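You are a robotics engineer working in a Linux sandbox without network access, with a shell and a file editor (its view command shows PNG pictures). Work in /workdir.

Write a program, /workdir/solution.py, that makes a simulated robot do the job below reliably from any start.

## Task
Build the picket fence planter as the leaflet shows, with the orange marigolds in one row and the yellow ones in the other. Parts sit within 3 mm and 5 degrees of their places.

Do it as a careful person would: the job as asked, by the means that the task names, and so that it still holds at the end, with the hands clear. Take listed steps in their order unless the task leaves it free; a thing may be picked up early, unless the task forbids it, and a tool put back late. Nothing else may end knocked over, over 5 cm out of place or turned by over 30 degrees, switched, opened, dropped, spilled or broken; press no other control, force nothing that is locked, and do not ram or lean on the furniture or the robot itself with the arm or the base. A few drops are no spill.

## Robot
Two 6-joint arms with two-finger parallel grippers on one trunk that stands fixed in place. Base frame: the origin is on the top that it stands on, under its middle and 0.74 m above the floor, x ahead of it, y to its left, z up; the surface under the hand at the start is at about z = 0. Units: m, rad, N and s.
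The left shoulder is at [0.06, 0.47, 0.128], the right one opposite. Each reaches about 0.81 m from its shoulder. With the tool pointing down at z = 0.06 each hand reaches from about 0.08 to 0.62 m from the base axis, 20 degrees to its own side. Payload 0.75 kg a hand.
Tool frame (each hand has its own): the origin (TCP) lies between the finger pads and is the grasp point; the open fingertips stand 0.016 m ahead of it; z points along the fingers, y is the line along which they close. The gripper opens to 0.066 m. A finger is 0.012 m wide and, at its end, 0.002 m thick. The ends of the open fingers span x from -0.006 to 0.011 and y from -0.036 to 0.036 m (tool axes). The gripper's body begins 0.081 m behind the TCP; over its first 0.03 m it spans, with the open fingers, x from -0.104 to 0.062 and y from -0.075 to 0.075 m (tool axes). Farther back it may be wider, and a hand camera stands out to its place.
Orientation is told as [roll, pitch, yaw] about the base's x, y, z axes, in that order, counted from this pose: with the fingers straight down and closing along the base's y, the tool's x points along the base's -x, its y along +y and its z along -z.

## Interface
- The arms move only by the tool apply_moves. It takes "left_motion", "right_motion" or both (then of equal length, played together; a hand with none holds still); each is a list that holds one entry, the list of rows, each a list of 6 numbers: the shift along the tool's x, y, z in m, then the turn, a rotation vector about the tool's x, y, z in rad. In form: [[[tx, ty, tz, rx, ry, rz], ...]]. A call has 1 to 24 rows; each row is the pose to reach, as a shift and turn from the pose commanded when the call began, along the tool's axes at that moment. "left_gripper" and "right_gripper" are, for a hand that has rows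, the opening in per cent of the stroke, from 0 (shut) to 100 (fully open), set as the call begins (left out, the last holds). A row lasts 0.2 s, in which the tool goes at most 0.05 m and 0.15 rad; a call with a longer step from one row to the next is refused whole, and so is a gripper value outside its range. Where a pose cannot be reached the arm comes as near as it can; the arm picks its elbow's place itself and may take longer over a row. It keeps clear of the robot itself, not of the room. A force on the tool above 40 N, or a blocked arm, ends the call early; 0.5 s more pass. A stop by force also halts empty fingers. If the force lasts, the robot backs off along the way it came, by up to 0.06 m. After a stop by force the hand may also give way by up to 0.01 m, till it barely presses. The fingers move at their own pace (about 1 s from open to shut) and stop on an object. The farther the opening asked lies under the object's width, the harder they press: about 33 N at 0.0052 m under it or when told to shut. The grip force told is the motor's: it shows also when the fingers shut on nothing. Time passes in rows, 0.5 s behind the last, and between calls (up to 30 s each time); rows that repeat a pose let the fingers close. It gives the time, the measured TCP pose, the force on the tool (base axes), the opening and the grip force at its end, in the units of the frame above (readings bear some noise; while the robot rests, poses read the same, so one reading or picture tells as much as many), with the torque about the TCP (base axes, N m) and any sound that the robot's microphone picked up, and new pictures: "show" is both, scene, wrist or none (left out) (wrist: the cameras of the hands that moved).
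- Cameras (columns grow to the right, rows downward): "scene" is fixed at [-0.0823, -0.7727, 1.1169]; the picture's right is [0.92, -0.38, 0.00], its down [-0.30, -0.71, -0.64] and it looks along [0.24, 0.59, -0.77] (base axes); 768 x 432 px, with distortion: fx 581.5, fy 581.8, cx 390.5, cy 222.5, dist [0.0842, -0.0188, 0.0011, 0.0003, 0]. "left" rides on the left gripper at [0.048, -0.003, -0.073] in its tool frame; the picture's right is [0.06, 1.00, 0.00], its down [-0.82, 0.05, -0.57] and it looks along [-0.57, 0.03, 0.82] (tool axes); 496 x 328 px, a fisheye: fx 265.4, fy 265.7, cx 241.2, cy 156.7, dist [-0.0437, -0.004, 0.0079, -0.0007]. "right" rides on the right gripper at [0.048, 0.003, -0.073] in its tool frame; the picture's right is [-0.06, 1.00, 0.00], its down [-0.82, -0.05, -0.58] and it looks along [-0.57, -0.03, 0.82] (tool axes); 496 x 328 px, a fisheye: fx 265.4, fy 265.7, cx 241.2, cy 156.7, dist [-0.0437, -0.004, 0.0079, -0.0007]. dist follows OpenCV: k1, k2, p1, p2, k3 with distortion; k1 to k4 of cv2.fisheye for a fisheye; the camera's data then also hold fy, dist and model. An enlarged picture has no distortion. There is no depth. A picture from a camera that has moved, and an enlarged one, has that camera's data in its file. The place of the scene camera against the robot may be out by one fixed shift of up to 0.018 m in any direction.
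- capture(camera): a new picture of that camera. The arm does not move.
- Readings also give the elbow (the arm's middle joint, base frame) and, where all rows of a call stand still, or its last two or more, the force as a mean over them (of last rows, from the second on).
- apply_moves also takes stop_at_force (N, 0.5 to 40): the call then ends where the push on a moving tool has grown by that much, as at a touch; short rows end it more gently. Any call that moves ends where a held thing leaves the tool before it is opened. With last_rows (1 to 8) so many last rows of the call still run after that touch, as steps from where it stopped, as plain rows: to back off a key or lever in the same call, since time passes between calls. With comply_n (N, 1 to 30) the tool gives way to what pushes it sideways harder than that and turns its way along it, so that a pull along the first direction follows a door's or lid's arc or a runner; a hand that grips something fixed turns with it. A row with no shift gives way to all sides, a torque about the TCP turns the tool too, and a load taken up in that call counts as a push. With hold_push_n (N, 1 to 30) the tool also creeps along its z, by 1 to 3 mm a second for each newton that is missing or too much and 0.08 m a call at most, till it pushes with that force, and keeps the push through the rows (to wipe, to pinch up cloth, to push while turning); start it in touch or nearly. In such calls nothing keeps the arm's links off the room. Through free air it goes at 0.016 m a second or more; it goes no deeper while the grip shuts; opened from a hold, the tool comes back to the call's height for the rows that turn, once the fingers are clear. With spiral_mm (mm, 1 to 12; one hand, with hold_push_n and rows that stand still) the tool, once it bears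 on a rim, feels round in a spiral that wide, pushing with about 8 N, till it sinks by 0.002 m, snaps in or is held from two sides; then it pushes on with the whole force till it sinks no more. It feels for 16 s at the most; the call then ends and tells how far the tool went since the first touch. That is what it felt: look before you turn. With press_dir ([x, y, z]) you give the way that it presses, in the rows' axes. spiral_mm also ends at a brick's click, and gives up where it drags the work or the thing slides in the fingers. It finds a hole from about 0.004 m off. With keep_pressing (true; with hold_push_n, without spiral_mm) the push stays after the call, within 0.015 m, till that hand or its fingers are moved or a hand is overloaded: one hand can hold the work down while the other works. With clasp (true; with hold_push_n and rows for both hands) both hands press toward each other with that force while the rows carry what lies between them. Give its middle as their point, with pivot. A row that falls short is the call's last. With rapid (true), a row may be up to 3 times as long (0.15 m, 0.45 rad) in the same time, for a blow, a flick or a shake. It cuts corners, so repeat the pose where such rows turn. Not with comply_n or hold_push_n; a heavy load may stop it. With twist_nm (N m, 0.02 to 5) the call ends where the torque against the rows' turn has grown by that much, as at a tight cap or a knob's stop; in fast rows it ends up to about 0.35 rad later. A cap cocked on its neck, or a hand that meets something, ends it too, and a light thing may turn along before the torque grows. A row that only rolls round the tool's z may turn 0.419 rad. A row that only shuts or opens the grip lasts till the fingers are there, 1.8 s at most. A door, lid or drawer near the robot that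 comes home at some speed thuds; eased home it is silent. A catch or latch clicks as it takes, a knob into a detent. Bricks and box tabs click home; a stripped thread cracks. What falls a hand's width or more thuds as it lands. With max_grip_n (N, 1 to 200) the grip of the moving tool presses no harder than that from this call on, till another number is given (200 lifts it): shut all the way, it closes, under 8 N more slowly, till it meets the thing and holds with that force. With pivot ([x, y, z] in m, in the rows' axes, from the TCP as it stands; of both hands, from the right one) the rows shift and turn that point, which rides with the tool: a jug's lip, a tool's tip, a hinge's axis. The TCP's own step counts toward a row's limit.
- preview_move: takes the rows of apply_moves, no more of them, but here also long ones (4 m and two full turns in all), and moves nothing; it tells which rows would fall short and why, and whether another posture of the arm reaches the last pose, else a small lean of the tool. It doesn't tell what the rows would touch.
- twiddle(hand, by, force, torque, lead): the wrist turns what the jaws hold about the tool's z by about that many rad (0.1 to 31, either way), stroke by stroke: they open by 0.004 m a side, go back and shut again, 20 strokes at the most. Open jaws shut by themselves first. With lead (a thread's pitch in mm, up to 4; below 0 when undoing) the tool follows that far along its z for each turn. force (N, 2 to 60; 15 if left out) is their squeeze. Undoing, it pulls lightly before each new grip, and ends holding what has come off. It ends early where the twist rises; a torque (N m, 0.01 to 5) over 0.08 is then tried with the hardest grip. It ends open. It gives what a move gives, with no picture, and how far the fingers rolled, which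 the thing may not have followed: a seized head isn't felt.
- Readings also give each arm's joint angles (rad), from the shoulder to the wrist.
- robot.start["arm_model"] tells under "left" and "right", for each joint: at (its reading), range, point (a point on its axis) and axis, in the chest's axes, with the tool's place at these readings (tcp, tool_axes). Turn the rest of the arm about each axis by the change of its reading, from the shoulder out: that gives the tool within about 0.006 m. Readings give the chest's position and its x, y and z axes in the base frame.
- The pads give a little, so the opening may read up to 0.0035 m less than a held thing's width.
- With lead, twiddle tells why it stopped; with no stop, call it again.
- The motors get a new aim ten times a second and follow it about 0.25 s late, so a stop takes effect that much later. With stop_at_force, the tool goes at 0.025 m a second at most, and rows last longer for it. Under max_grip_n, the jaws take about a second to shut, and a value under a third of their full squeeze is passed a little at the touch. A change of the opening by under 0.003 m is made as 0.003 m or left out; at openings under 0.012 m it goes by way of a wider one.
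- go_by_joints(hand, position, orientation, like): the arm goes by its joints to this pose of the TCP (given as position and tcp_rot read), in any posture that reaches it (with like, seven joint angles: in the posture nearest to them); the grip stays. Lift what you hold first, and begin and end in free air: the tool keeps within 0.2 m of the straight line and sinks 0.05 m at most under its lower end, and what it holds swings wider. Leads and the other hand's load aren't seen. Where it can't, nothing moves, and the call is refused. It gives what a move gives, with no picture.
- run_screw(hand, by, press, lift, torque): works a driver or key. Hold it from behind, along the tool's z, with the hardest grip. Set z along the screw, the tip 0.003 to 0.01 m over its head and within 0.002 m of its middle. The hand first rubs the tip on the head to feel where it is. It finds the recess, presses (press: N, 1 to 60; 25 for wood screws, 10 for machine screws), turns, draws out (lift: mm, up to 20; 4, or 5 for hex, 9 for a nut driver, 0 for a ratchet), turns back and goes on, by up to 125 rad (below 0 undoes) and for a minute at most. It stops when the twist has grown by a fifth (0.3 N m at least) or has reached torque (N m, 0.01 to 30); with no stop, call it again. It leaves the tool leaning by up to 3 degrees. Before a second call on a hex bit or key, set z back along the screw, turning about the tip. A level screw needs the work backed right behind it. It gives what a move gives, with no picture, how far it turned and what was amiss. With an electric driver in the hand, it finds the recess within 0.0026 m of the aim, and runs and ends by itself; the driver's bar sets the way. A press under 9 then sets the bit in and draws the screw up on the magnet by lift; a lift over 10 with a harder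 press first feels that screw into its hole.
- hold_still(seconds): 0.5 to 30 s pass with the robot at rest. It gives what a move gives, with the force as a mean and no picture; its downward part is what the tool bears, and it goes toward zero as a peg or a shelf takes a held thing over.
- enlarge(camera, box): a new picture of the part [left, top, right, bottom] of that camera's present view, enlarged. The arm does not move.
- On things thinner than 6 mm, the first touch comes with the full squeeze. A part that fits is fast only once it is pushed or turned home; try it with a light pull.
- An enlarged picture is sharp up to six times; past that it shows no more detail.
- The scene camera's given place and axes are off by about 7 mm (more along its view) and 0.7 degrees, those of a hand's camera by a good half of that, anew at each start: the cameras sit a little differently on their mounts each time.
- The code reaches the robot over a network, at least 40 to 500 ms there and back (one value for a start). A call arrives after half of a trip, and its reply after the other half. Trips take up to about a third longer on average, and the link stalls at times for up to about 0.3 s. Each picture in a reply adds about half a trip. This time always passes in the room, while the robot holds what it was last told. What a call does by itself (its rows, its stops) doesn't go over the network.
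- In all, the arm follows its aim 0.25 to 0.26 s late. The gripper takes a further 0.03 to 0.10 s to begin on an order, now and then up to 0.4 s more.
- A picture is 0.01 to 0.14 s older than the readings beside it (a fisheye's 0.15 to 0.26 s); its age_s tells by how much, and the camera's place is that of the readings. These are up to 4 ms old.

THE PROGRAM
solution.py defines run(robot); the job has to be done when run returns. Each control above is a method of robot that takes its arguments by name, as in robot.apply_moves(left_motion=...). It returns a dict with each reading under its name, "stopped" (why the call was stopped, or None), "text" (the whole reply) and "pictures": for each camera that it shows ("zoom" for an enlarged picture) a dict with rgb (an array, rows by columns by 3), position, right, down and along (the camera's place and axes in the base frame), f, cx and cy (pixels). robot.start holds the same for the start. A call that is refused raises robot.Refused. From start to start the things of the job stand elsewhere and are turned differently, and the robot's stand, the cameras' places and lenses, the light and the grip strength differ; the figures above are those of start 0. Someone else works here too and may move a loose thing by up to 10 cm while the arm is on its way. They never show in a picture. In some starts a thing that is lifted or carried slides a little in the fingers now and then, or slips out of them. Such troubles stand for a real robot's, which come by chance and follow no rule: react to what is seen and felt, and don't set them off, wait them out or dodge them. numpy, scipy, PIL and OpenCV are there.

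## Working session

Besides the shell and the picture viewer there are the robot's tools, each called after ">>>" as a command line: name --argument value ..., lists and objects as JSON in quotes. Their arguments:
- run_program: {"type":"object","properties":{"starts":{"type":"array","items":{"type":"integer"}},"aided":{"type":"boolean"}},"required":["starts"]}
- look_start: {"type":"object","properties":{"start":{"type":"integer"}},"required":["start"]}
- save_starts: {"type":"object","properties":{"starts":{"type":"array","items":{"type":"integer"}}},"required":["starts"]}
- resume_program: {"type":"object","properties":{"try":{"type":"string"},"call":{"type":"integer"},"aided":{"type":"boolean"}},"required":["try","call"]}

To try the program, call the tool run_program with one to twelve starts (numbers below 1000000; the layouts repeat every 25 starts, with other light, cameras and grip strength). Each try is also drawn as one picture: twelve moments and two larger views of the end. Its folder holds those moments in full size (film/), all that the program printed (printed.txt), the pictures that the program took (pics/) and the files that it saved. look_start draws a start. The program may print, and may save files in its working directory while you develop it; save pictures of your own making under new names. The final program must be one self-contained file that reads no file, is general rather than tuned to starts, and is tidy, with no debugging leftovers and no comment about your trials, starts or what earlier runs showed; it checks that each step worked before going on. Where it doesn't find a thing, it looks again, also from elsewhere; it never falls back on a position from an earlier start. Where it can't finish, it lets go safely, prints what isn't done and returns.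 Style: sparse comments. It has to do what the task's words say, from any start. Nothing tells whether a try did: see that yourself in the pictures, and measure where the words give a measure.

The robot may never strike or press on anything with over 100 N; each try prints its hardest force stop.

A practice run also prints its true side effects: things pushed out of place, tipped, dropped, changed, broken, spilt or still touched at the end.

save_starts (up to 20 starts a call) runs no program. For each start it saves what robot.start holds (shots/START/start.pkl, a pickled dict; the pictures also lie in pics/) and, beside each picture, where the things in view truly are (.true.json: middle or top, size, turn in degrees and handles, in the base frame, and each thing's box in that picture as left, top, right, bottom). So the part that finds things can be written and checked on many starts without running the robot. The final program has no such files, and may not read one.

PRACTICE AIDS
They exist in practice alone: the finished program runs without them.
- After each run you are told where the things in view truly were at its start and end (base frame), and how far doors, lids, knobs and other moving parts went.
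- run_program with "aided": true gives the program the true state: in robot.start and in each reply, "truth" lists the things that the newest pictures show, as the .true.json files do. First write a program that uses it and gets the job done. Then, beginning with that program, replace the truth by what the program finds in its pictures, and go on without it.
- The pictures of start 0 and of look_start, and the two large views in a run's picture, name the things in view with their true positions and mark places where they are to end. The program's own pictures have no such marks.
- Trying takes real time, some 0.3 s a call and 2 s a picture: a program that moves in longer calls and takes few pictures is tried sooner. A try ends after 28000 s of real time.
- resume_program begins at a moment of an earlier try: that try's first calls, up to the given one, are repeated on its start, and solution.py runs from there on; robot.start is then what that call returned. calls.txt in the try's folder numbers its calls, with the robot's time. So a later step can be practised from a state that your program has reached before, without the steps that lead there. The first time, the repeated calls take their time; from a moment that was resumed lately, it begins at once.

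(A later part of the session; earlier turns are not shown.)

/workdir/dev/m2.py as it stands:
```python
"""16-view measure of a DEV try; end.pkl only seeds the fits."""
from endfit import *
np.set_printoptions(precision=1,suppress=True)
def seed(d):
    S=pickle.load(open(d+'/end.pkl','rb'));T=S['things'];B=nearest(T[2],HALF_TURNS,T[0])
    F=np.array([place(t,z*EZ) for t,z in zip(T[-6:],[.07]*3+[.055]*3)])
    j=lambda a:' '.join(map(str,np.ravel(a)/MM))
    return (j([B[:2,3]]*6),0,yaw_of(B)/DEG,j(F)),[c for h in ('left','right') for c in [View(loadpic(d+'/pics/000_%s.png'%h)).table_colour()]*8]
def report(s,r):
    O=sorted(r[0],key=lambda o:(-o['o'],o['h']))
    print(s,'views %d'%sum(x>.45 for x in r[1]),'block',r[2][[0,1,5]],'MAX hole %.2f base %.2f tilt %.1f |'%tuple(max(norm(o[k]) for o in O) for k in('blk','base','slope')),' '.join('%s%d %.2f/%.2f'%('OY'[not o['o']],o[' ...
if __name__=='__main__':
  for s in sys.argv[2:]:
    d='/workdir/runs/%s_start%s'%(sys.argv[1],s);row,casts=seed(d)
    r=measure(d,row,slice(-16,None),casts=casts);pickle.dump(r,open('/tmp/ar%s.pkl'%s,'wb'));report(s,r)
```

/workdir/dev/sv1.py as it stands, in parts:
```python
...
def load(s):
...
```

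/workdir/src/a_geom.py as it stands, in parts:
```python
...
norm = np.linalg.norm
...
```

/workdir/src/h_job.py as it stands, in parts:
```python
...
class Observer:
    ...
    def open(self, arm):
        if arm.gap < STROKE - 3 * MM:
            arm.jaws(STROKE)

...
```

View /workdir/runs/057_start266/film.png

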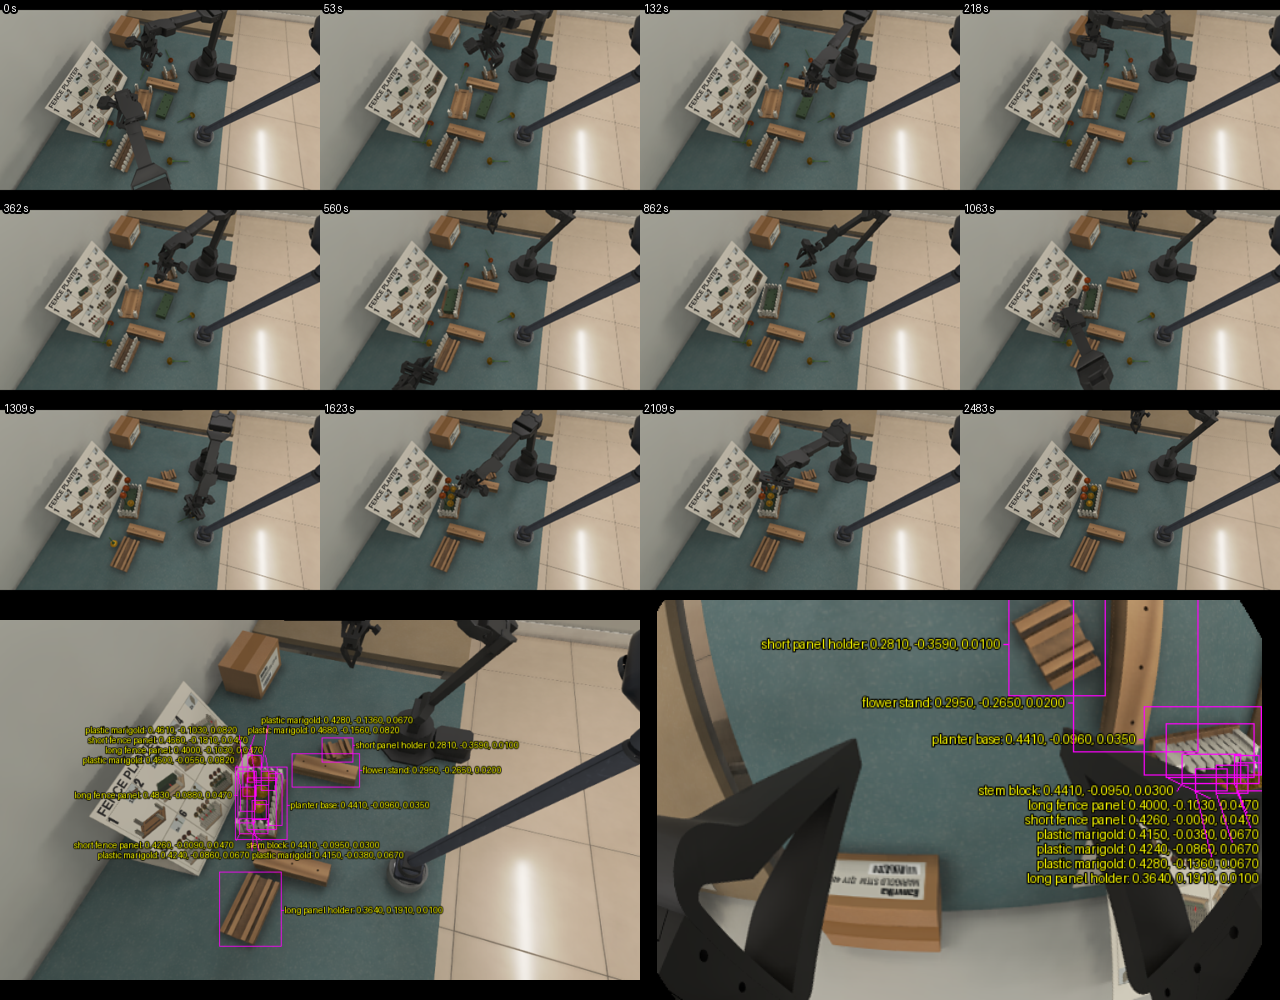

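```bash
cd /workdir; cmp solution.py old/solution_057.py && echo same; ls; ls dev; cat dev/m57.py; cat dev/m3.py
```

```text
same
dev
lg.sh
mk.sh
old
pics
runs
shots
solution.py
src
start0
_resume.py
aa.py
allround.py
an4.py
cal.pkl
cal1.py
cal2.py
cal3.py
cal4.py
cams.pkl
cn.py
cn2.py
cn56.txt
cov.py
ctl.py
d215.py
d216.py
e1.py
e2.py
e3.py
e4.py
e5.py
ed.py
endfit.py
endsum.py
explib.py
feas.py
fing.py
fing2.py
fit1.py
fv.py
gap.py
gap2.py
geo.py
geofit.py
hooks.py
lay.py
lib.py
m2.py
m3.py
m33.py
m39.py
m42.py
m44.py
m49.py
m51.py
m56.py
m57.py
mkm.py
mkx.py
mont.py
nf.py
nf2.py
nl.py
nl54.txt
nl55.txt
nz.py
pairs.py
peek.py
pol.py
pol2.py
prof.py
prof2.py
pv.py
r184.py
recal.py
rf.py
rs.py
rt.py
rt2.py
sag.py
sb.py
sq.py
st.py
stop_short.py
sv1.py
sv2.py
t1.py
t184.py
t40.py
t64.py
t84.py
tab.py
tf.py
tf2.py
tj.py
track.py
x1.py
x2.py
x3.py
x4.py
x9.py
from m33 import go
D={
260:("437 -122 437 -123 419 -160 455 -84 516 -158 358 -85",155,-25,"372 -112 67 455 -111 82 418 -131 67 499 -134 82 465 -153 67 413 -90 82"),
261:("351 -1 351 0 394 -1 310 -2 351 85 352 -88",-90,90,"336 11 67 367 35 82 332 -40 67 368 -61 82 334 60 67 368 -12 82"),
262:("401 -149 401 -150 443 -150 360 -149 401 -237 401 -62",-90,90.5,"384 -89 67 420 -160 82 385 -137 67 418 -214 82 386 -186 67 420 -110 82"),
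263:("315 -65 315 -66 357 -65 273 -65 315 -152 315 22",-90,90.5,"297 -102 67 332 -76 82 298 -3 67 331 -26 82 295 -52 67 333 -126 82"),
264:("407 -38 408 -38 389 -1 426 -76 484 0 329 -77",-153,26.3,"410 -17 67 360 -80 82 454 6 67 404 -61 82 366 -41 67 450 -36 82"),
265:("425 -158 426 -157 423 -199 428 -116 339 -153 513 -161",-3,177.5,"439 -142 67 464 -175 82 387 -139 67 411 -172 82 489 -141 67 361 -170 82"),
266:("441 -96 441 -95 400 -103 483 -88 426 -9 456 -181",100,-80.5,"415 -38 67 450 -55 82 424 -86 67 468 -156 82 428 -136 67 461 -103 82"),
267:("442 -45 442 -45 472 -74 412 -15 503 17 382 -107",-134,46,"476 12 67 412 -100 82 404 -57 67 481 -29 82 438 -22 67 446 -68 82"),
268:("437 -73 437 -72 432 -114 441 -31 524 -82 350 -62",174,-6.6,"449 -57 67 374 -81 82 500 -64 67 473 -93 82 403 -52 67 424 -87 82"),
269:("409 -89 408 -89 383 -123 433 -56 479 -140 338 -39",144,-36,"348 -69 67 388 -55 82 390 -96 67 468 -110 82 430 -124 67 428 -80 82"),
270:("284 -52 284 -51 325 -55 242 -49 289 35 278 -138",-94,-94,"265 -89 67 303 -17 82 266 -39 67 299 -64 82 271 14 67 298 -114 82"),
271:("408 -19 409 -19 406 -62 409 23 495 -21 321 -17",179,-1,"394 -37 67 473 -4 82 444 -39 67 370 -1 82 345 -37 67 419 0 82"),
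}
if __name__=='__main__': go(D)
"""Measures a final-build try from its last 8 pictures."""
from m2 import *
D=__import__('m'+str(int(sys.argv[1]))).D
for s in map(int,sys.argv[2:]):
    d='/workdir/runs/%s_start%d'%(sys.argv[1],s)
    r=measure(d,D[s],slice(-8,None),show='/tmp/ef%d.png'%s);pickle.dump(r,open('/tmp/ef%d.pkl'%s,'wb'));report(s,r)
```

```bash
cd /workdir/dev; cat m2.py; cat endfit.py | head -150; ls /tmp/ef2*; ls ../runs | tail -15
```

```text
"""16-view measure of a DEV try; end.pkl only seeds the fits."""
from endfit import *
np.set_printoptions(precision=1,suppress=True)
def seed(d):
    S=pickle.load(open(d+'/end.pkl','rb'));T=S['things'];B=nearest(T[2],HALF_TURNS,T[0])
    F=np.array([place(t,z*EZ) for t,z in zip(T[-6:],[.07]*3+[.055]*3)])
    j=lambda a:' '.join(map(str,np.ravel(a)/MM))
    return (j([B[:2,3]]*6),0,yaw_of(B)/DEG,j(F)),[c for h in ('left','right') for c in [View(loadpic(d+'/pics/000_%s.png'%h)).table_colour()]*8]
def report(s,r):
    O=sorted(r[0],key=lambda o:(-o['o'],o['h']))
    print(s,'views %d'%sum(x>.45 for x in r[1]),'block',r[2][[0,1,5]],'MAX hole %.2f base %.2f tilt %.1f |'%tuple(max(norm(o[k]) for o in O) for k in('blk','base','slope')),' '.join('%s%d %.2f/%.2f'%('OY'[not o['o']],o['h'],norm(o['blk']),norm(o['base'])) for o in O),flush=True)
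if __name__=='__main__':
  for s in sys.argv[2:]:
    d='/workdir/runs/%s_start%s'%(sys.argv[1],s);row,casts=seed(d)
    r=measure(d,row,slice(-16,None),casts=casts);pickle.dump(r,open('/tmp/ar%s.pkl'%s,'wb'));report(s,r)
"""Measures the finished planter from the last pictures of a try."""
from lib import *
SEATS=[(LONG,flat(0,y*MM,0,PLATE)) for y in (42,-42)]+[(SHORT,flat(x*MM,0,PI/2,PLATE)) for x in (87,-87)]
WHOLE=Shape([s/MM for s in BASE.shape.solids]+[place(T,s)/MM for k,T in SEATS for s in k.shape.solids])
EYE=pose((.0454,0,-.073),rot(rotvec(np.column_stack([(0,1,0),(-.82,0,-.572),(-.572,0,.82)]))))
def measure(d,row,n=slice(-4,None),show=None,casts=None):
    p,yb,yk,f=row;P=np.array(p.split(),float).reshape(-1,2)*MM;F=np.array(f.split(),float).reshape(-1,3)*MM
    B=flat(*P[[0,2,3,4,5]].mean(0),yk*DEG);K=pose(PLATE*EZ);fl=[]
    for c in place(inv(B),F):
        k=ORANGE if c[2]>.075 else YELLOW;h=min(range(6),key=lambda i:norm((HOLES[i]-c)[:2]))
        piv=HOLES[h]*(1,1,0)+(PLATE+.018)*EZ;ax=unit(c-piv);fl.append([k,h,pose(piv-.018*ax,swing(EZ,ax))])
    casts=casts or [View(loadpic(d+'/pics/000_left.png')).table_colour()]*99
    files=sorted(glob.glob(d+'/pics/*_zoom.png'),key=lambda f:int(os.path.basename(f).split('_')[0]))[n]
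    def sight(v,cam,skip):
        bl=[(fingers_shape(66),cam@inv(EYE),4*MM)]+[(k.hull,T,.8*MM) for i,(k,h,T) in enumerate(fl) if i not in skip]
        if 'p' not in skip: bl+=[(k.hull,T,.8*MM) for k,T in SEATS]
        if 'b' not in skip: bl+=[(BASE.hull,pose(),.8*MM)]
        if 'k' not in skip: bl+=[(BLOCK.hull,K,.8*MM)]
        return Sight(v,cam,bl)
    V=[];sh=[]
    for fn,cast in zip(files,casts):
        v=View(loadpic(fn),cast);c0=inv(B)@v.told;best=None
        for t in range(40):
            cam=c0@twist(rng.normal(size=6)*vec(.004,.004,.004,.035,.035,.03)*(t>0))
            for sp,re in((vec(.003,.003,.005,.025,.025,.025),16*MM),(vec(.002,.002,.002,.008,.008,.008),5*MM)):
                g=fit_edges([sight(v,cam,['p','b'])],WHOLE,pose(),sp,re,cam);cam=inv(g.pose)@cam
            for _ in range(3):
                g=fit_edges([sight(v,cam,['b'])],BASE.shape,pose(),(3*MM,.02),0);cam=inv(g.pose)@cam
            if best is None or g.share>best[0]: best=(g.share,cam)
            if best[0]>.62 and t>0 or best[0]>.5 and t>8: break
        sh.append(best[0])
        if best[0]>.45: V.append((v,best[1]))
    for _ in range(3):
        g=fit_edges([sight(v,c,['k']) for v,c in V],BLOCK.shape,K,vec(MM,MM,.1*MM,.001,.001,.01),0);K=g.pose
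    out=[]
    for it in range(3):
        out=[]
        for i,(k,h,T) in enumerate(fl):
            q=fit_edges([sight(v,c,[i]) for v,c in V],k.shape,T,vec(.7*MM,.7*MM,MM,.02,.02,1e-4),0 if it else 4*MM,pose(.018*EZ));fl[i][2]=q.pose
            mid=place(q.pose,(k.shape.heart+.0135)/2*EZ)
            out.append(dict(o=k is ORANGE,h=h,blk=(place(inv(K),mid)-HOLES[h])[:2]/MM,base=(mid-HOLES[h])[:2]/MM,slope=q.pose[:2,2]/DEG,
                            piv=(place(inv(K)@q.pose,.018*EZ)-HOLES[h])[:2]/MM,truth=(place(inv(B),F[i])-HOLES[h])[:2]/MM,share=q.share))
    if show: mont([draw(sight(v,c,[*range(6),'b','k']),[(k.shape,T) for k,h,T in fl]+[(BASE.shape,pose()),(BLOCK.shape,K)],r=8) for v,c in V],2,show,1.3)
    return out,sh,untwist(K)*1000,g.share
if __name__=='__main__':
    D=__import__('m'+str(int(sys.argv[1]))).D
    for s in map(int,sys.argv[2:]):
        d='/workdir/runs/%s_start%d'%(sys.argv[1],s);r=measure(d,D[s],slice(-8,None),show='/tmp/ef%d.png'%s);pickle.dump(r,open('/tmp/ef%d.pkl'%s,'wb'))
        print(s,'base shares',np.round(r[1],2),'block',r[2][[0,1,5]].round(1),'%.2f'%r[3])
        for o in sorted(r[0],key=lambda o:-o['o']):
            print('   ','OY'[not o['o']],o['h'],'vs block',o['blk'].round(1),'%.2f'%norm(o['blk']),' vs base %.2f'%norm(o['base']),' tilt',o['slope'].round(1),'%.1f'%norm(o['slope']),' pivot',o['piv'].round(1),' minus truth',(o['base']-o['truth']).round(1),'%.2f'%o['share'],flush=True)
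/tmp/ef200.pkl
/tmp/ef200.png
/tmp/ef248.pkl
/tmp/ef248.png
/tmp/ef249.pkl
/tmp/ef249.png
/tmp/ef250.pkl
/tmp/ef250.png
/tmp/ef251.pkl
/tmp/ef251.png
/tmp/ef252.pkl
/tmp/ef252.png
/tmp/ef253.pkl
/tmp/ef253.png
/tmp/ef254.pkl
/tmp/ef254.png
/tmp/ef255.pkl
/tmp/ef255.png
/tmp/ef256.pkl
/tmp/ef256.png
/tmp/ef257.pkl
/tmp/ef257.png
/tmp/ef258.pkl
/tmp/ef258.png
/tmp/ef259.pkl
/tmp/ef259.png
/tmp/ef260.pkl
/tmp/ef260.png
/tmp/ef261.pkl
/tmp/ef261.png
/tmp/ef262.pkl
/tmp/ef262.png
/tmp/ef263.pkl
/tmp/ef263.png
/tmp/ef264.pkl
/tmp/ef264.png
/tmp/ef265.pkl
/tmp/ef265.png
/tmp/ef266.pkl
/tmp/ef266.png
/tmp/ef267.pkl
/tmp/ef267.png
/tmp/ef268.pkl
/tmp/ef268.png
/tmp/ef269.pkl
/tmp/ef269.png
/tmp/ef270.pkl
/tmp/ef270.png
/tmp/ef271.pkl
/tmp/ef271.png
056_start257
056_start258
056_start259
057_start260
057_start261
057_start262
057_start263
057_start264
057_start265
057_start266
057_start267
057_start268
057_start269
057_start270
057_start271
```

```bash
cd /workdir; wc -l src/*.py; grep -n "class Lean" -A 330 solution.py
```

```text
   163 src/a_geom.py
   272 src/b_vision.py
   192 src/c_parts.py
   178 src/d_arm.py
   361 src/e_scene.py
   129 src/f_motion.py
   265 src/g_plan.py
   566 src/h_job.py
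  2126 total
1484:class Lean:
1485-    """How a flower leans in its square hole, in the block's axes, and how to right it."""
1486-    STANCES = sorted((5 * aside ** 2 + 0.2 * tilt ** 2 + abs(slant) + 0.02 * (5 - depth) ** 2, aside, tilt, slant, depth)
1487-                     for aside in (0, 0.2, -0.2, 0.4, 0.55) for tilt in np.arange(-72, 73, 12) * DEG
1488-                     for slant in (0, 0.2, -0.2, 0.4, -0.4) for depth in (5, 1, -2))
1489-
1490-    def __init__(self, scene, flower, seat):
1491-        self.scene, self.flower, self.hole = scene, flower, scene.block.pose @ seat.local
1492-        self.heart = place(flower.pose, flower.kind.shape.heart * EZ)
1493-        self.shift = (inv(centred(scene.block, scene.base) @ seat.local) @ self.hole)[:2, 3]
1494-        height = flower.kind.shape.heart - BLOCK_TOP
1495-        self.full, self.lever = HOLE_PLAY + HOLE_SLOPE * height, (flower.kind.hull.middle[2] - BLOCK_TOP) / height
1496-        self.head = np.clip(place(inv(self.hole), self.heart)[:2], -self.full, self.full)
1497-        self.miss, self.on_wall = self.miss_with(self.head), np.abs(self.head) > 0.7 * self.full
1498-        self.leeway = TOLERANCE - np.interp(flower.nudged, (2, 6), (0.4, 0.25)) * MM
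1499-
1500-    def miss_with(self, head):
1501-        """How far the flower's middle is from its hole, or from that hole's place in a centred block."""
1502-        middle = self.lever * head + (1 - self.lever) * HOLE_PLAY * np.sign(head)
1503-        return max(norm(middle), norm(middle + self.shift))
1504-
1505-    def aim(self, axis):
1506-        """A head stays put a little past upright; short of that, only while it rests on the other wall."""
1507-        short, over = self.head.copy(), self.head.copy()
1508-        short[axis], over[axis] = -self.shift[axis], -0.38 * self.full * np.sign(self.head[axis])
1509-        return short if axis and self.on_wall.all() and self.miss_with(over) > self.leeway else over
1510-
1511-    def miss_after(self, push):
1512-        """A touched head coasts at least as far as from upright to a wall."""
1513-        return self.miss_with(self.head + unit(push) * max(norm(push), self.full))
1514-
1515-    def stance(self, room, axis, push):
1516-        """The best pose in which one closing finger gives the head this push while the camera sees it."""
1517-        arm, best = room.arm, Nudge(np.inf, *[None] * 5)
1518-        to_wall, play = np.sign(self.head[1 - axis]) * self.hole[:3, 1 - axis], JAW_PLAY + rng.uniform(0, JAW_STEP / 2)
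1519-        rim, blockers = self.heart + Stalk.BALL[0] * circle(12), self.scene.blockers([self.flower])
1520-        for (cost, aside, tilt, slant, depth), roll in itertools.product(self.STANCES, HALF_TURNS):
1521-            cost += rng.uniform(0, 0.5 * np.clip(self.flower.nudged - 1, 0, 5))
1522-            if cost < best.cost:
1523-                way = np.cos(aside) * unit(push) + np.sin(aside) * to_wall
1524-                R = rot(way * tilt) @ frame(-EZ, cross(EZ, way)) @ rot(EX * slant)
1525-                T = pose(self.heart + push + play * way, R) @ roll @ pose((depth * MM - FINGERTIP) * EZ)
1526-                cost += strain(room, [(backed(T, by), STROKE) for by in (0, 20 * MM, BACK_OFF)] + [(T, 42 * MM)])
1527-                if cost < best.cost and in_sight(Sight(arm.lens, T @ arm.eye, blockers), rim).mean() > 0.7:
1528-                    best = Nudge(cost, arm, self.flower, T, way, way @ push - OVERRUN)
1529-        return best
1530-
1531-    def nudge(self, leans):
1532-        """The next push, if one is needed and can be given: along the row first, where its neighbours give way a little."""
1533-        scene, options = self.scene, []
1534-        if self.miss < self.leeway or self.flower.nudged >= MOST_NUDGES:
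1535-            return None
1536-        row = [lean for lean in leans if lean.flower.kind is self.flower.kind]
1537-        upright = [(lean.flower.kind.hull, lean.hole) for lean in row if lean is not self]
1538-        for arm, axis in itertools.product(scene.arms, (0, 1)):
1539-            push = self.aim(axis) - self.head
1540-            left = self.miss_after(push)
1541-            if (self.on_wall[axis] or left < self.miss - 0.1 * MM) and norm(push) > 2 * MM:
1542-                room = Room(scene, arm, [lean.flower for lean in row], True, upright)
1543-                best = self.stance(room, axis, self.hole[:3, :2] @ push)
1544-                options.append(best._replace(cost=best.cost + (left > self.leeway) * (5 + 4 * axis)))
1545-        return min((nudge for nudge in options if nudge.cost < np.inf), key=lambda nudge: nudge.cost, default=None)
1546-
1547-
1548-def clear_seats(scene, arm):
1549-    """Free places on the table where the arm can lay its load down; the roomiest first."""
1550-    kind, held, room = arm.load.kind, inv(arm.load.local), Room(scene, arm, alone=True)
1551-    rest = min(kind.rests, key=lambda T: min((T @ turn @ held)[2, 2] for turn in kind.turns))
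1552-    spots = [(arm.chain.shoulder * (1, 1, 0) + out * heading(-arm.side * yaw * DEG), -arm.side * yaw * DEG)
1553-             for out in (0.36, 0.4, 0.32, 0.44, 0.28, 0.48) for yaw in range(-10, 100, 8)]
1554-    site = (scene.base.pose if scene.base.known else scene.base.last)[:3, 3]
1555-    for berth, turn in itertools.product((50, 35, 20), (0, 0.8, -0.8, 1.6, -1.6)):
1556-        for spot, yaw in spots:
1557-            T = flat(*spot[:2], yaw + turn)
1558-            if (abs(spot[1]) < 0.5 and norm(spot - site) > 0.22
1559-                    and room.around(place(T @ rest, kind.hull.skin(12 * MM)), berth * MM, -1) > 0):
1560-                yield Seat(Spot(T), rest, 0, BACK_OFF, [(3 * MM, 0)])
1561-
1562-
1563-# ---------------------------------------------------------------- the job
1564-
1565-MOST_ATTEMPTS = 24
1566-OVERVIEW = [(0.30, 0.47, 0.30, 0, -10), (0.44, 0.40, 0.31, 0, 0), (0.42, 0.34, 0.32, 95, -10), (0.40, 0.20, 0.32, 10, 0),
1567-            (0.35, 0.16, 0.33, 75, 10), (0.24, 0.18, 0.33, 40, 0), (0.18, 0.08, 0.30, 15, 0), (0.08, 0.18, 0.32, 10, -15),
1568-            (0.16, 0.24, 0.33, 100, 0), (0.24, 0.38, 0.31, 60, -10)]
1569-
1570-
1571-class Observer:
1572-    """Moves the hands to look, and keeps the scene up to date."""
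1573-
1574-    def __init__(self, robot):
1575-        self.scene, self.calibrated, self.setbacks = Scene(robot), False, 0
1576-
1577-    def reach(self, arm, q, effort=60):
1578-        route = None if q is None else Room(self.scene, arm).route(q, effort)
1579-        if route:
1580-            arm.travel(route)
1581-        return bool(route)
1582-
1583-    def go(self, arm, q):
1584-        if not self.reach(arm, q, 1000):
1585-            raise Trouble(f"the {arm.name} arm finds no way")
1586-
1587-    def park(self, arm):
1588-        """Takes an arm to its own side, after the other one if that is in the way."""
1589-        other = self.scene.other(arm)
1590-        q, other_q = (a.solve(pose((0.3, a.side * 0.47, 0.28), DOWN)) for a in (arm, other))
1591-        if np.abs(q - arm.q).max() > 0.1 and not self.reach(arm, q):
1592-            self.reach(other, other_q, 300)
1593-            self.go(arm, q)
1594-
1595-    def open(self, arm):
1596-        if arm.gap < STROKE - 3 * MM:
1597-            arm.jaws(STROKE)
1598-
1599-    def view(self, arm, groups, skip, earlier, distance=0.24, zoom=True):
1600-        """Goes to a good place for it and looks at the groups of points; after setbacks, to other places."""
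1601-        self.open(arm)
1602-        postures = vantages(self.scene, arm, groups, skip, earlier, distance, 0.05 + 0.25 * min(self.setbacks, 2))
1603-        if not any(self.reach(arm, q) for q in itertools.islice(postures, 8)):
1604-            raise Trouble(f"the {arm.name} arm finds no place to look from")
1605-        return self.scene.look(arm, np.vstack(groups) if zoom else None)
1606-
1607-    def views(self, arm, thing, count, distance):
1608-        looks = []
1609-        for _ in range(count):
1610-            looks.append(self.view(arm, [thing.features()], [thing], looks, distance))
1611-        return looks
1612-
1613-    def overview(self, arm, stray):
1614-        looks = []
1615-        for station in OVERVIEW:
1616-            for attempt in range(6):
1617-                x, y, z, yaw, pitch = station + rng.normal(size=5) * (0.025, 0.03, 0.015, 20, 6) * (stray or attempt > 0)
1618-                q = arm.solve(pose((x, arm.side * y, z), rot(EZ * -arm.side * yaw * DEG) @ rot(EY * -pitch * DEG) @ DOWN))
1619-                if q is not None and Room(self.scene, arm).posture(q) > 22 * MM and self.reach(arm, q):
1620-                    looks.append(self.scene.look(arm))
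1621-                    break
1622-        self.park(arm)
1623-        return looks
1624-
1625-    def find_fingers(self, arm):
1626-        tips, fits = Fingertips(arm.gap), []
1627-        for attempt in range(5):
1628-            if attempt:
1629-                self.reach(arm, arm.solve(pose((0.3, arm.side * 0.45, 0.26), rot(EZ * rng.uniform(-1.2, 1.2)) @ DOWN)))
1630-            sight = Sight(arm.picture(place(arm.pose, tips.points * (1, 0.8, 1))), arm.eye, ())
1631-            fits.append(fit_edges([sight], tips, pose(), (4 * MM, 0.004), 12 * MM))
1632-            best = max(fits, key=lambda fit: fit.share)
1633-            if best.share > 0.7 - 0.07 * attempt:
1634-                arm.eye = inv(best.pose) @ arm.eye
1635-                arm.calibrate(arm.errors)
1636-                return
1637-        raise Trouble(f"the {arm.name} camera does not show the fingers")
1638-
1639-    def landmark(self, look, thing, slack=1.0):
1640-        """Finds a thing on the table in one picture; returns the camera's pose in the thing's frame."""
1641-        scene = self.scene
1642-        sight = scene.sight(look, [thing])
1643-        fit = fit_edges([sight], thing.kind.shape, thing.pose, slack * vec(3 * MM, 3 * MM, MM, 0.005, 0.005, 0.025), slack * 8 * MM)
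1644-        fit = fit_edges([sight], thing.kind.shape, fit.pose, (2 * MM, 0.01), 0)
1645-        if fit.share < 0.42 or fit.count < 100:
1646-            return None
1647-        if slack == 1 and thing.strayed(fit.pose) > 1.2 * MM:
1648-            thing.put(level(fit.pose))
1649-        scene.mark(look, thing, fit)
1650-        scene.adjust()
1651-        return inv(fit.pose) @ sight.camera
1652-
1653-    def calibrate(self):
1654-        scene, looks = self.scene, []
1655-        for arm in scene.arms:
1656-            arm.calibrate(np.zeros(18))
1657-        for arm in scene.arms:
1658-            self.park(arm)
1659-        stray, scene.marks = scene.leaflet.known, []
1660-        scene.block.forget()
1661-        for arm in scene.arms:
1662-            self.find_fingers(arm)
1663-        for arm in scene.arms:
1664-            for look in self.overview(arm, stray):
1665-                scene.spot_block(look)
1666-                looks.append(look)
1667-        self.take_stock(looks)
1668-        if not (scene.block.known and scene.base.known and scene.marks):
1669-            raise Trouble("the base or the stem block is not found")
1670-        for arm, holder in zip(scene.arms, scene.holders):
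1671-            for thing, count, slack in ((scene.block, 3, 3), (scene.base, 3, 2), (holder, 2, 2)):
1672-                earlier = []
1673-                for _ in range(count * thing.known):
1674-                    earlier.append(self.view(arm, [thing.points(25 * MM)], [thing], earlier))
1675-                    if not (thing is scene.block and scene.spot_block(earlier[-1])):
1676-                        self.landmark(earlier[-1], thing, slack)
1677-            self.park(arm)
1678-        agreed = [(mark.arm, mark.spot) for mark, trust in zip(scene.marks, scene.adjust()) if trust > 0.2]
1679-        if not all((arm, thing.parent) in agreed for arm in scene.arms for thing in (scene.block, scene.base)):
1680-            raise Trouble("the two cameras do not agree on where the base and the stem block are")
1681-        self.take_stock(looks)
1682-        self.calibrated = True
1683-
1684-    def find(self, thing, survey):
1685-        scene = self.scene
1686-        if thing not in scene.panels:
1687-            survey.find(thing)
1688-        if thing in scene.parts and not thing.known and thing.last is not None:
1689-            Survey(scene, survey.looks, scene.white_things()).find_fallen(thing)
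1690-
1691-    def take_stock(self, looks):
1692-        scene = self.scene
1693-        survey = Survey(scene, looks)
1694-        loose = [t for t in scene.things if not isinstance(t.parent, (Thing, Arm))]
1695-        for thing in loose:
1696-            thing.forget()
1697-        for thing in loose:
1698-            if thing not in scene.flowers:
1699-                self.find(thing, survey)
1700-            if not thing.known and thing not in scene.parts and thing.last is not None:
1701-                thing.put(thing.last)
1702-        for kind in (ORANGE, YELLOW):
1703-            survey.find_flowers(kind, 0.15)
1704-
1705-    def search(self):
1706-        """Looks for what is lost: around where it was, and then all over the table."""
1707-        scene = self.scene
1708-        free = [arm for arm in scene.arms if not arm.load]
1709-        for thing in scene.things:
1710-            if thing.parent is None and thing.last is not None:
1711-                middle = place(thing.last, thing.kind.hull.middle) * (1, 1, 0)
1712-                area, looks = middle + 0.1 * circle(12) + 0.03 * EZ, []
1713-                arm = min(free, key=lambda a: norm(a.chain.shoulder - middle))
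1714-                self.park(scene.other(arm))
1715-                for _ in range(4):
1716-                    looks.append(self.view(arm, [area], [], looks, 0.3, zoom=False))
1717-                if thing in scene.flowers:
1718-                    Survey(scene, looks).find_flowers(thing.kind, 0.4)
1719-                else:
1720-                    self.find(thing, Survey(scene, looks))
1721-        if not all(thing.known for thing in (scene.base, *scene.parts)) and len(free) == 2:
1722-            for arm in free:
1723-                self.park(arm)
1724-                self.open(arm)
1725-            self.take_stock([look for arm in free for look in self.overview(arm, True)])
1726-
1727-    def refit(self, part, sights, spread, pivot, tries=8, sag=0.0):
1728-        """The part's pose near where it is thought to be, or up to sag below that; else None."""
1729-        guess, fits, back = part.pose, [], inv(part.pose @ pivot)
1730-        shape = part.kind.shape.gripped if part.parent in self.scene.arms else part.kind.shape
1731-
1732-        def merit(fit):
1733-            return (fit.share - 0.012 * norm(untwist(back @ fit.pose @ pivot) / spread)) * fit.count ** 0.3
1734-
1735-        for attempt in range(tries):
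1736-            fits.append(fit_edges(sights, shape, guess, spread, 12 * MM, pivot))
1737-            best = max(fits, key=merit)
1738-            if attempt and best.share > 0.62:
1739-                break
1740-            guess = part.pose @ pivot @ twist(rng.normal(size=6) * spread * min(1 + attempt, 2.5)) @ inv(pivot)
1741-            if sag and attempt % 3 == 1:
1742-                guess = shifted(part.pose, -sag * (0.618 * (attempt // 3 + 1) % 1) * EZ)
1743-        if part in self.scene.panels:
1744-            fits += [fit_edges(sights, shape, best.pose @ pose(x * EX), spread, 0, pivot) for x in (PICKET_PITCH, -PICKET_PITCH)]
1745-            best = max(fits, key=merit)
1746-        latest = fit_edges(sights[-1:], shape, best.pose, (0.4 * MM, 0.004), 0)
1747-        return best.pose if best.count > 50 and min(best.share, latest.share if latest.count > 30 else 1) > 0.38 else None
1748-
1749-    def locate(self, part, looks):
1750-        flower, upright = part in self.scene.flowers, part.pose[2, 2] > 0.999
1751-        spread = vec(3 * MM, 3 * MM, MM, 0.02, 0.005, 0.02) if upright and not flower else np.repeat([3 * MM, 0.04], 3)
1752-        T = self.refit(part, [self.scene.sight(look, [part]) for look in looks], spread, pose(part.kind.hull.middle))
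1753-        if T is None:
1754-            in_holder = part.parent in self.scene.holders
1755-            (part.parent if in_holder and self.landmark(looks[-1], part.parent) is None else part).forget()
1756-            raise Trouble(f"the {part.kind.name} is not where it was")
1757-        if flower:
1758-            T = pose(T[:3, 3], swing(part.pose[:3, 2], T[:3, 2]) @ part.pose[:3, :3])
1759-        part.put(T, part.parent if isinstance(part.parent, Thing) else None)
1760-
1761-    def watch(self, arm, parts, looks, move=True):
1762-        """Adds a look at the parts and the base to looks, with the camera's pose in the base's frame."""
1763-        scene, earlier = self.scene, [look for look, _ in looks]
1764-        groups = [np.vstack([part.features() for part in parts]), scene.base.points(20 * MM)]
1765-        for attempt in range(3):
1766-            earlier.append(self.view(arm, groups, [*parts, scene.base], earlier, 0.26) if move or attempt
1767-                           else scene.look(arm, np.vstack(groups)))
1768-            anchor = self.landmark(earlier[-1], scene.base)
1769-            if anchor is not None:
1770-                looks.append((earlier[-1], anchor))
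1771-                return
1772-        scene.base.forget()
1773-        raise Trouble("the base is not where it was")
1774-
1775-    def measure_load(self, holder, looks, slack=1.0):
1776-        """Refits a held part to looks, each given with the camera's pose in the base's frame, or None."""
1777-        scene, part, sights = self.scene, holder.load, []
1778-        for look, anchor in looks:
1779-            sight = scene.sight(look, [part], None if anchor is None else scene.base.pose @ anchor)
1780-            sights.append(sight._replace(camera=holder.pose @ inv(holder.tool(look.other_q)) @ sight.camera))
1781-        spread = slack * vec(3 * MM, 1.5 * MM, 3 * MM, 0.02, 0.08, 0.02)
1782-        T = self.refit(part, sights, spread, inv(part.local), int(24 * slack), slack * 25 * MM)
1783-        if T is None:
1784-            raise Trouble(f"the {part.kind.name} is not seen in the hand")
1785-        part.put(T, holder)
1786-
1787-    def measure_block(self, looks):
1788-        """The stem block has some play between the ribs of the base."""
1789-        scene = self.scene
1790-        sights = [scene.sight(look, [scene.block], scene.base.pose @ anchor) for look, anchor in looks]
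1791-        middle, feet = centred(scene.block, scene.base), BLOCK.hull.feet
1792-        fit = fit_edges(sights, BLOCK.shape, middle, vec(0.6 * MM, 0.6 * MM, 0.1 * MM, 5e-4, 5e-4, 0.008), 2 * MM)
1793-        if fit.share > 0.4 and norm(place(fit.pose, feet) - place(middle, feet), axis=1).max() < 2.4 * MM:
1794-            scene.block.put(fit.pose, scene.base)
1795-
1796-    def check(self, watcher, placed, thorough=False):
1797-        """Measures where parts, each given with its seat, have come to rest."""
1798-        scene, looks = self.scene, []
1799-        self.park(scene.other(watcher))
1800-        for _ in range(3 if thorough else 1):
1801-            self.watch(watcher, [part for part, _ in placed], looks, move=thorough)
1802-        for _ in range(3):
1803-            self.watch(watcher, [part for part, _ in placed], looks)
1804-            if thorough:
1805-                self.measure_block(looks)
1806-            unseen = []
1807-            for part, seat in placed:
1808-                sights = [scene.sight(look, [part], scene.base.pose @ anchor) for look, anchor in looks]
1809-                T = self.refit(part, sights, vec(0.7 * MM, 0.7 * MM, 6 * MM, 0.03, 0.03, 0.01), pose(20 * MM * EZ))
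1810-                if T is None:
1811-                    unseen.append(part)
1812-                else:
1813-                    part.put(T, seat.parent)
1814-            placed = [(part, seat) for part, seat in placed if part in unseen or not sits(part, seat)]
```

```bash
cd /workdir/dev; python - <<'E'
import pickle,numpy as np
np.set_printoptions(precision=2,suppress=True)
for s in range(260,272):
    r=pickle.load(open('/tmp/ef%d.pkl'%s,'rb'))
    print(s,'shares',np.round(r[1],2),'block',r[2][[0,1,5]])
    if s in (269,271):
        for o in sorted(r[0],key=lambda o:-o['o']):
            print('   ','OY'[not o['o']],o['h'],'blk',o['blk'],'%.2f'%np.linalg.norm(o['blk']),'base',o['base'],'%.2f'%np.linalg.norm(o['base']),'slope',o['slope'],'piv',o['piv'],'truth',o['truth'],'%.2f'%o['share'])
E
cat cn.py; python cn.py 057 269 271
```

```text
260 shares [0.67 0.74 0.72 0.72 0.57 0.76 0.68 0.7 ] block [ 0.8  -0.65 -4.35]
261 shares [0.75 0.7  0.61 0.71 0.68 0.67 0.76 0.64] block [ 0.77 -0.25  5.58]
262 shares [0.68 0.76 0.77 0.73 0.61 0.68 0.69 0.62] block [-0.07  0.08 16.  ]
263 shares [0.7  0.63 0.69 0.65 0.55 0.65 0.71 0.59] block [-0.53  0.02 16.09]
264 shares [0.69 0.7  0.69 0.73 0.67 0.72 0.64 0.64] block [ 0.81 -0.51 -7.7 ]
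265 shares [0.55 0.69 0.71 0.74 0.6  0.72 0.62 0.53] block [-0.37 -0.79  1.29]
266 shares [0.64 0.61 0.42 0.65 0.56 0.58 0.64 0.63] block [ -0.69  -0.14 -14.24]
267 shares [0.59 0.75 0.69 0.71 0.66 0.79 0.61 0.63] block [-0.01 -0.41 -0.82]
268 shares [0.63 0.6  0.69 0.66 0.58 0.73 0.61 0.62] block [-0.13  0.29 -4.91]
269 shares [0.61 0.64 0.68 0.62 0.7  0.63 0.64 0.72] block [-0.86  0.09  1.96]
    O 2 blk [ 1.31 -1.1 ] 1.71 base [ 0.45 -1.09] 1.18 slope [ 0.77 -0.36] piv [ 0.64 -0.78] truth [ 0.78 -1.66] 0.62
    O 0 blk [-2.23  0.33] 2.26 base [-3.1   0.53] 3.14 slope [-0.62  0.72] piv [-1.65 -0.33] truth [-2.17  0.87] 0.60
    O 1 blk [-1.75  0.66] 1.87 base [-2.61  0.76] 2.72 slope [-0.66  0.69] piv [-1.13  0.02] truth [-2.17  1.63] 0.62
    Y 3 blk [ 2.01 -1.27] 2.38 base [ 1.21 -1.31] 1.79 slope [ 2.44 -1.21] piv [ 0.45 -0.49] truth [ 1.64 -1.5 ] 0.65
    Y 4 blk [1.27 1.08] 1.67 base [0.47 1.13] 1.23 slope [0.69 2.09] piv [ 0.84 -0.27] truth [1.49 1.35] 0.61
    Y 5 blk [0.72 1.65] 1.80 base [-0.09  1.8 ] 1.80 slope [0.34 3.11] piv [ 0.51 -0.37] truth [0.31 2.2 ] 0.63
270 shares [0.55 0.74 0.71 0.7  0.63 0.71 0.67 0.53] block [-0.45  0.73 -4.58]
271 shares [0.72 0.73 0.8  0.77 0.61 0.77 0.65 0.78] block [0.84 0.74 3.07]
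    O 0 blk [ 0.63 -1.59] 1.72 base [ 1.43 -0.65] 1.57 slope [ 0.42 -1.28] piv [ 0.27 -0.43] truth [ 2.42 -1.16] 0.71
    O 2 blk [-2.07 -1.01] 2.30 base [-1.28 -0.37] 1.33 slope [-1.72 -0.34] piv [-0.5 -0.7] truth [-0.61  0.04] 0.70
    O 1 blk [-2.87  0.9 ] 3.01 base [-2.08  1.68] 2.67 slope [-1.5   0.24] piv [-1.5   0.68] truth [-1.64  1.89] 0.71
    Y 4 blk [-1.49 -1.51] 2.12 base [-0.58 -0.81] 0.99 slope [-1.68 -2.03] piv [-0.39 -0.2 ] truth [-0.99 -0.54] 0.74
    Y 5 blk [-2.   -1.93] 2.78 base [-1.1  -1.07] 1.53 slope [-1.25 -2.92] piv [-1.18 -0.04] truth [-0.96 -1.67] 0.78
    Y 3 blk [-1.02 -1.67] 1.95 base [-0.11 -1.11] 1.12 slope [-0.59 -2.89] piv [-0.63  0.2 ] truth [ 0.02 -1.39] 0.71
"""Counts nudges per flower in a final-build try from the pictures' camera poses."""
from endfit import *
import json
D=__import__('m'+str(int(sys.argv[1]))).D
for s in map(int,sys.argv[2:]):
    d='/workdir/runs/%s_start%d'%(sys.argv[1],s);p,yb,yk,f=D[s];P=np.array(p.split(),float).reshape(-1,2)*MM;F=np.array(f.split(),float).reshape(-1,3)*MM
    B=flat(*P[[0,2,3,4,5]].mean(0),yk*DEG);names=['OY'[int(c[2]<.075)]+str(min(range(6),key=lambda i:norm((HOLES[i]-c)[:2]))) for c in place(inv(B),F)]
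    Hd=F+np.where(F[:,2:]>.075,.0565,.0415)*EZ
    js=sorted(glob.glob(d+'/pics/*_zoom.json'),key=lambda f:int(os.path.basename(f).split('_')[0]));C=[json.load(open(j)) for j in js]
    out=[];k=0
    while k<len(C):
        j=k
        while j+1<len(C) and norm(np.subtract(C[j+1]['position'],C[k]['position']))<.003: j+=1
        if j-k>=2:
            e,a=np.array(C[j]['position']),np.array(C[j]['along']);t=e+a*.095;i=norm(Hd-t,axis=1).argmin();out.append("%s:%d+%d"%(names[i],k,j-k+1))
        k=j+1
    print(s,len(out),' '.join(out))
269 15 Y3:30+3 Y3:38+3 O1:46+3 Y3:54+3 Y5:62+3 Y3:78+3 O2:86+3 Y5:111+8 O1:124+6 O0:135+7 O2:147+8 Y3:160+9 O0:174+5 O1:184+6 O2:195+5
271 15 O2:22+3 O2:62+3 Y3:70+3 O2:86+3 O1:108+3 Y4:117+9 Y4:131+6 Y5:142+9 Y3:156+7 O0:168+7 O2:180+6 Y4:191+9 O0:205+8 O1:218+6 O2:229+5
```

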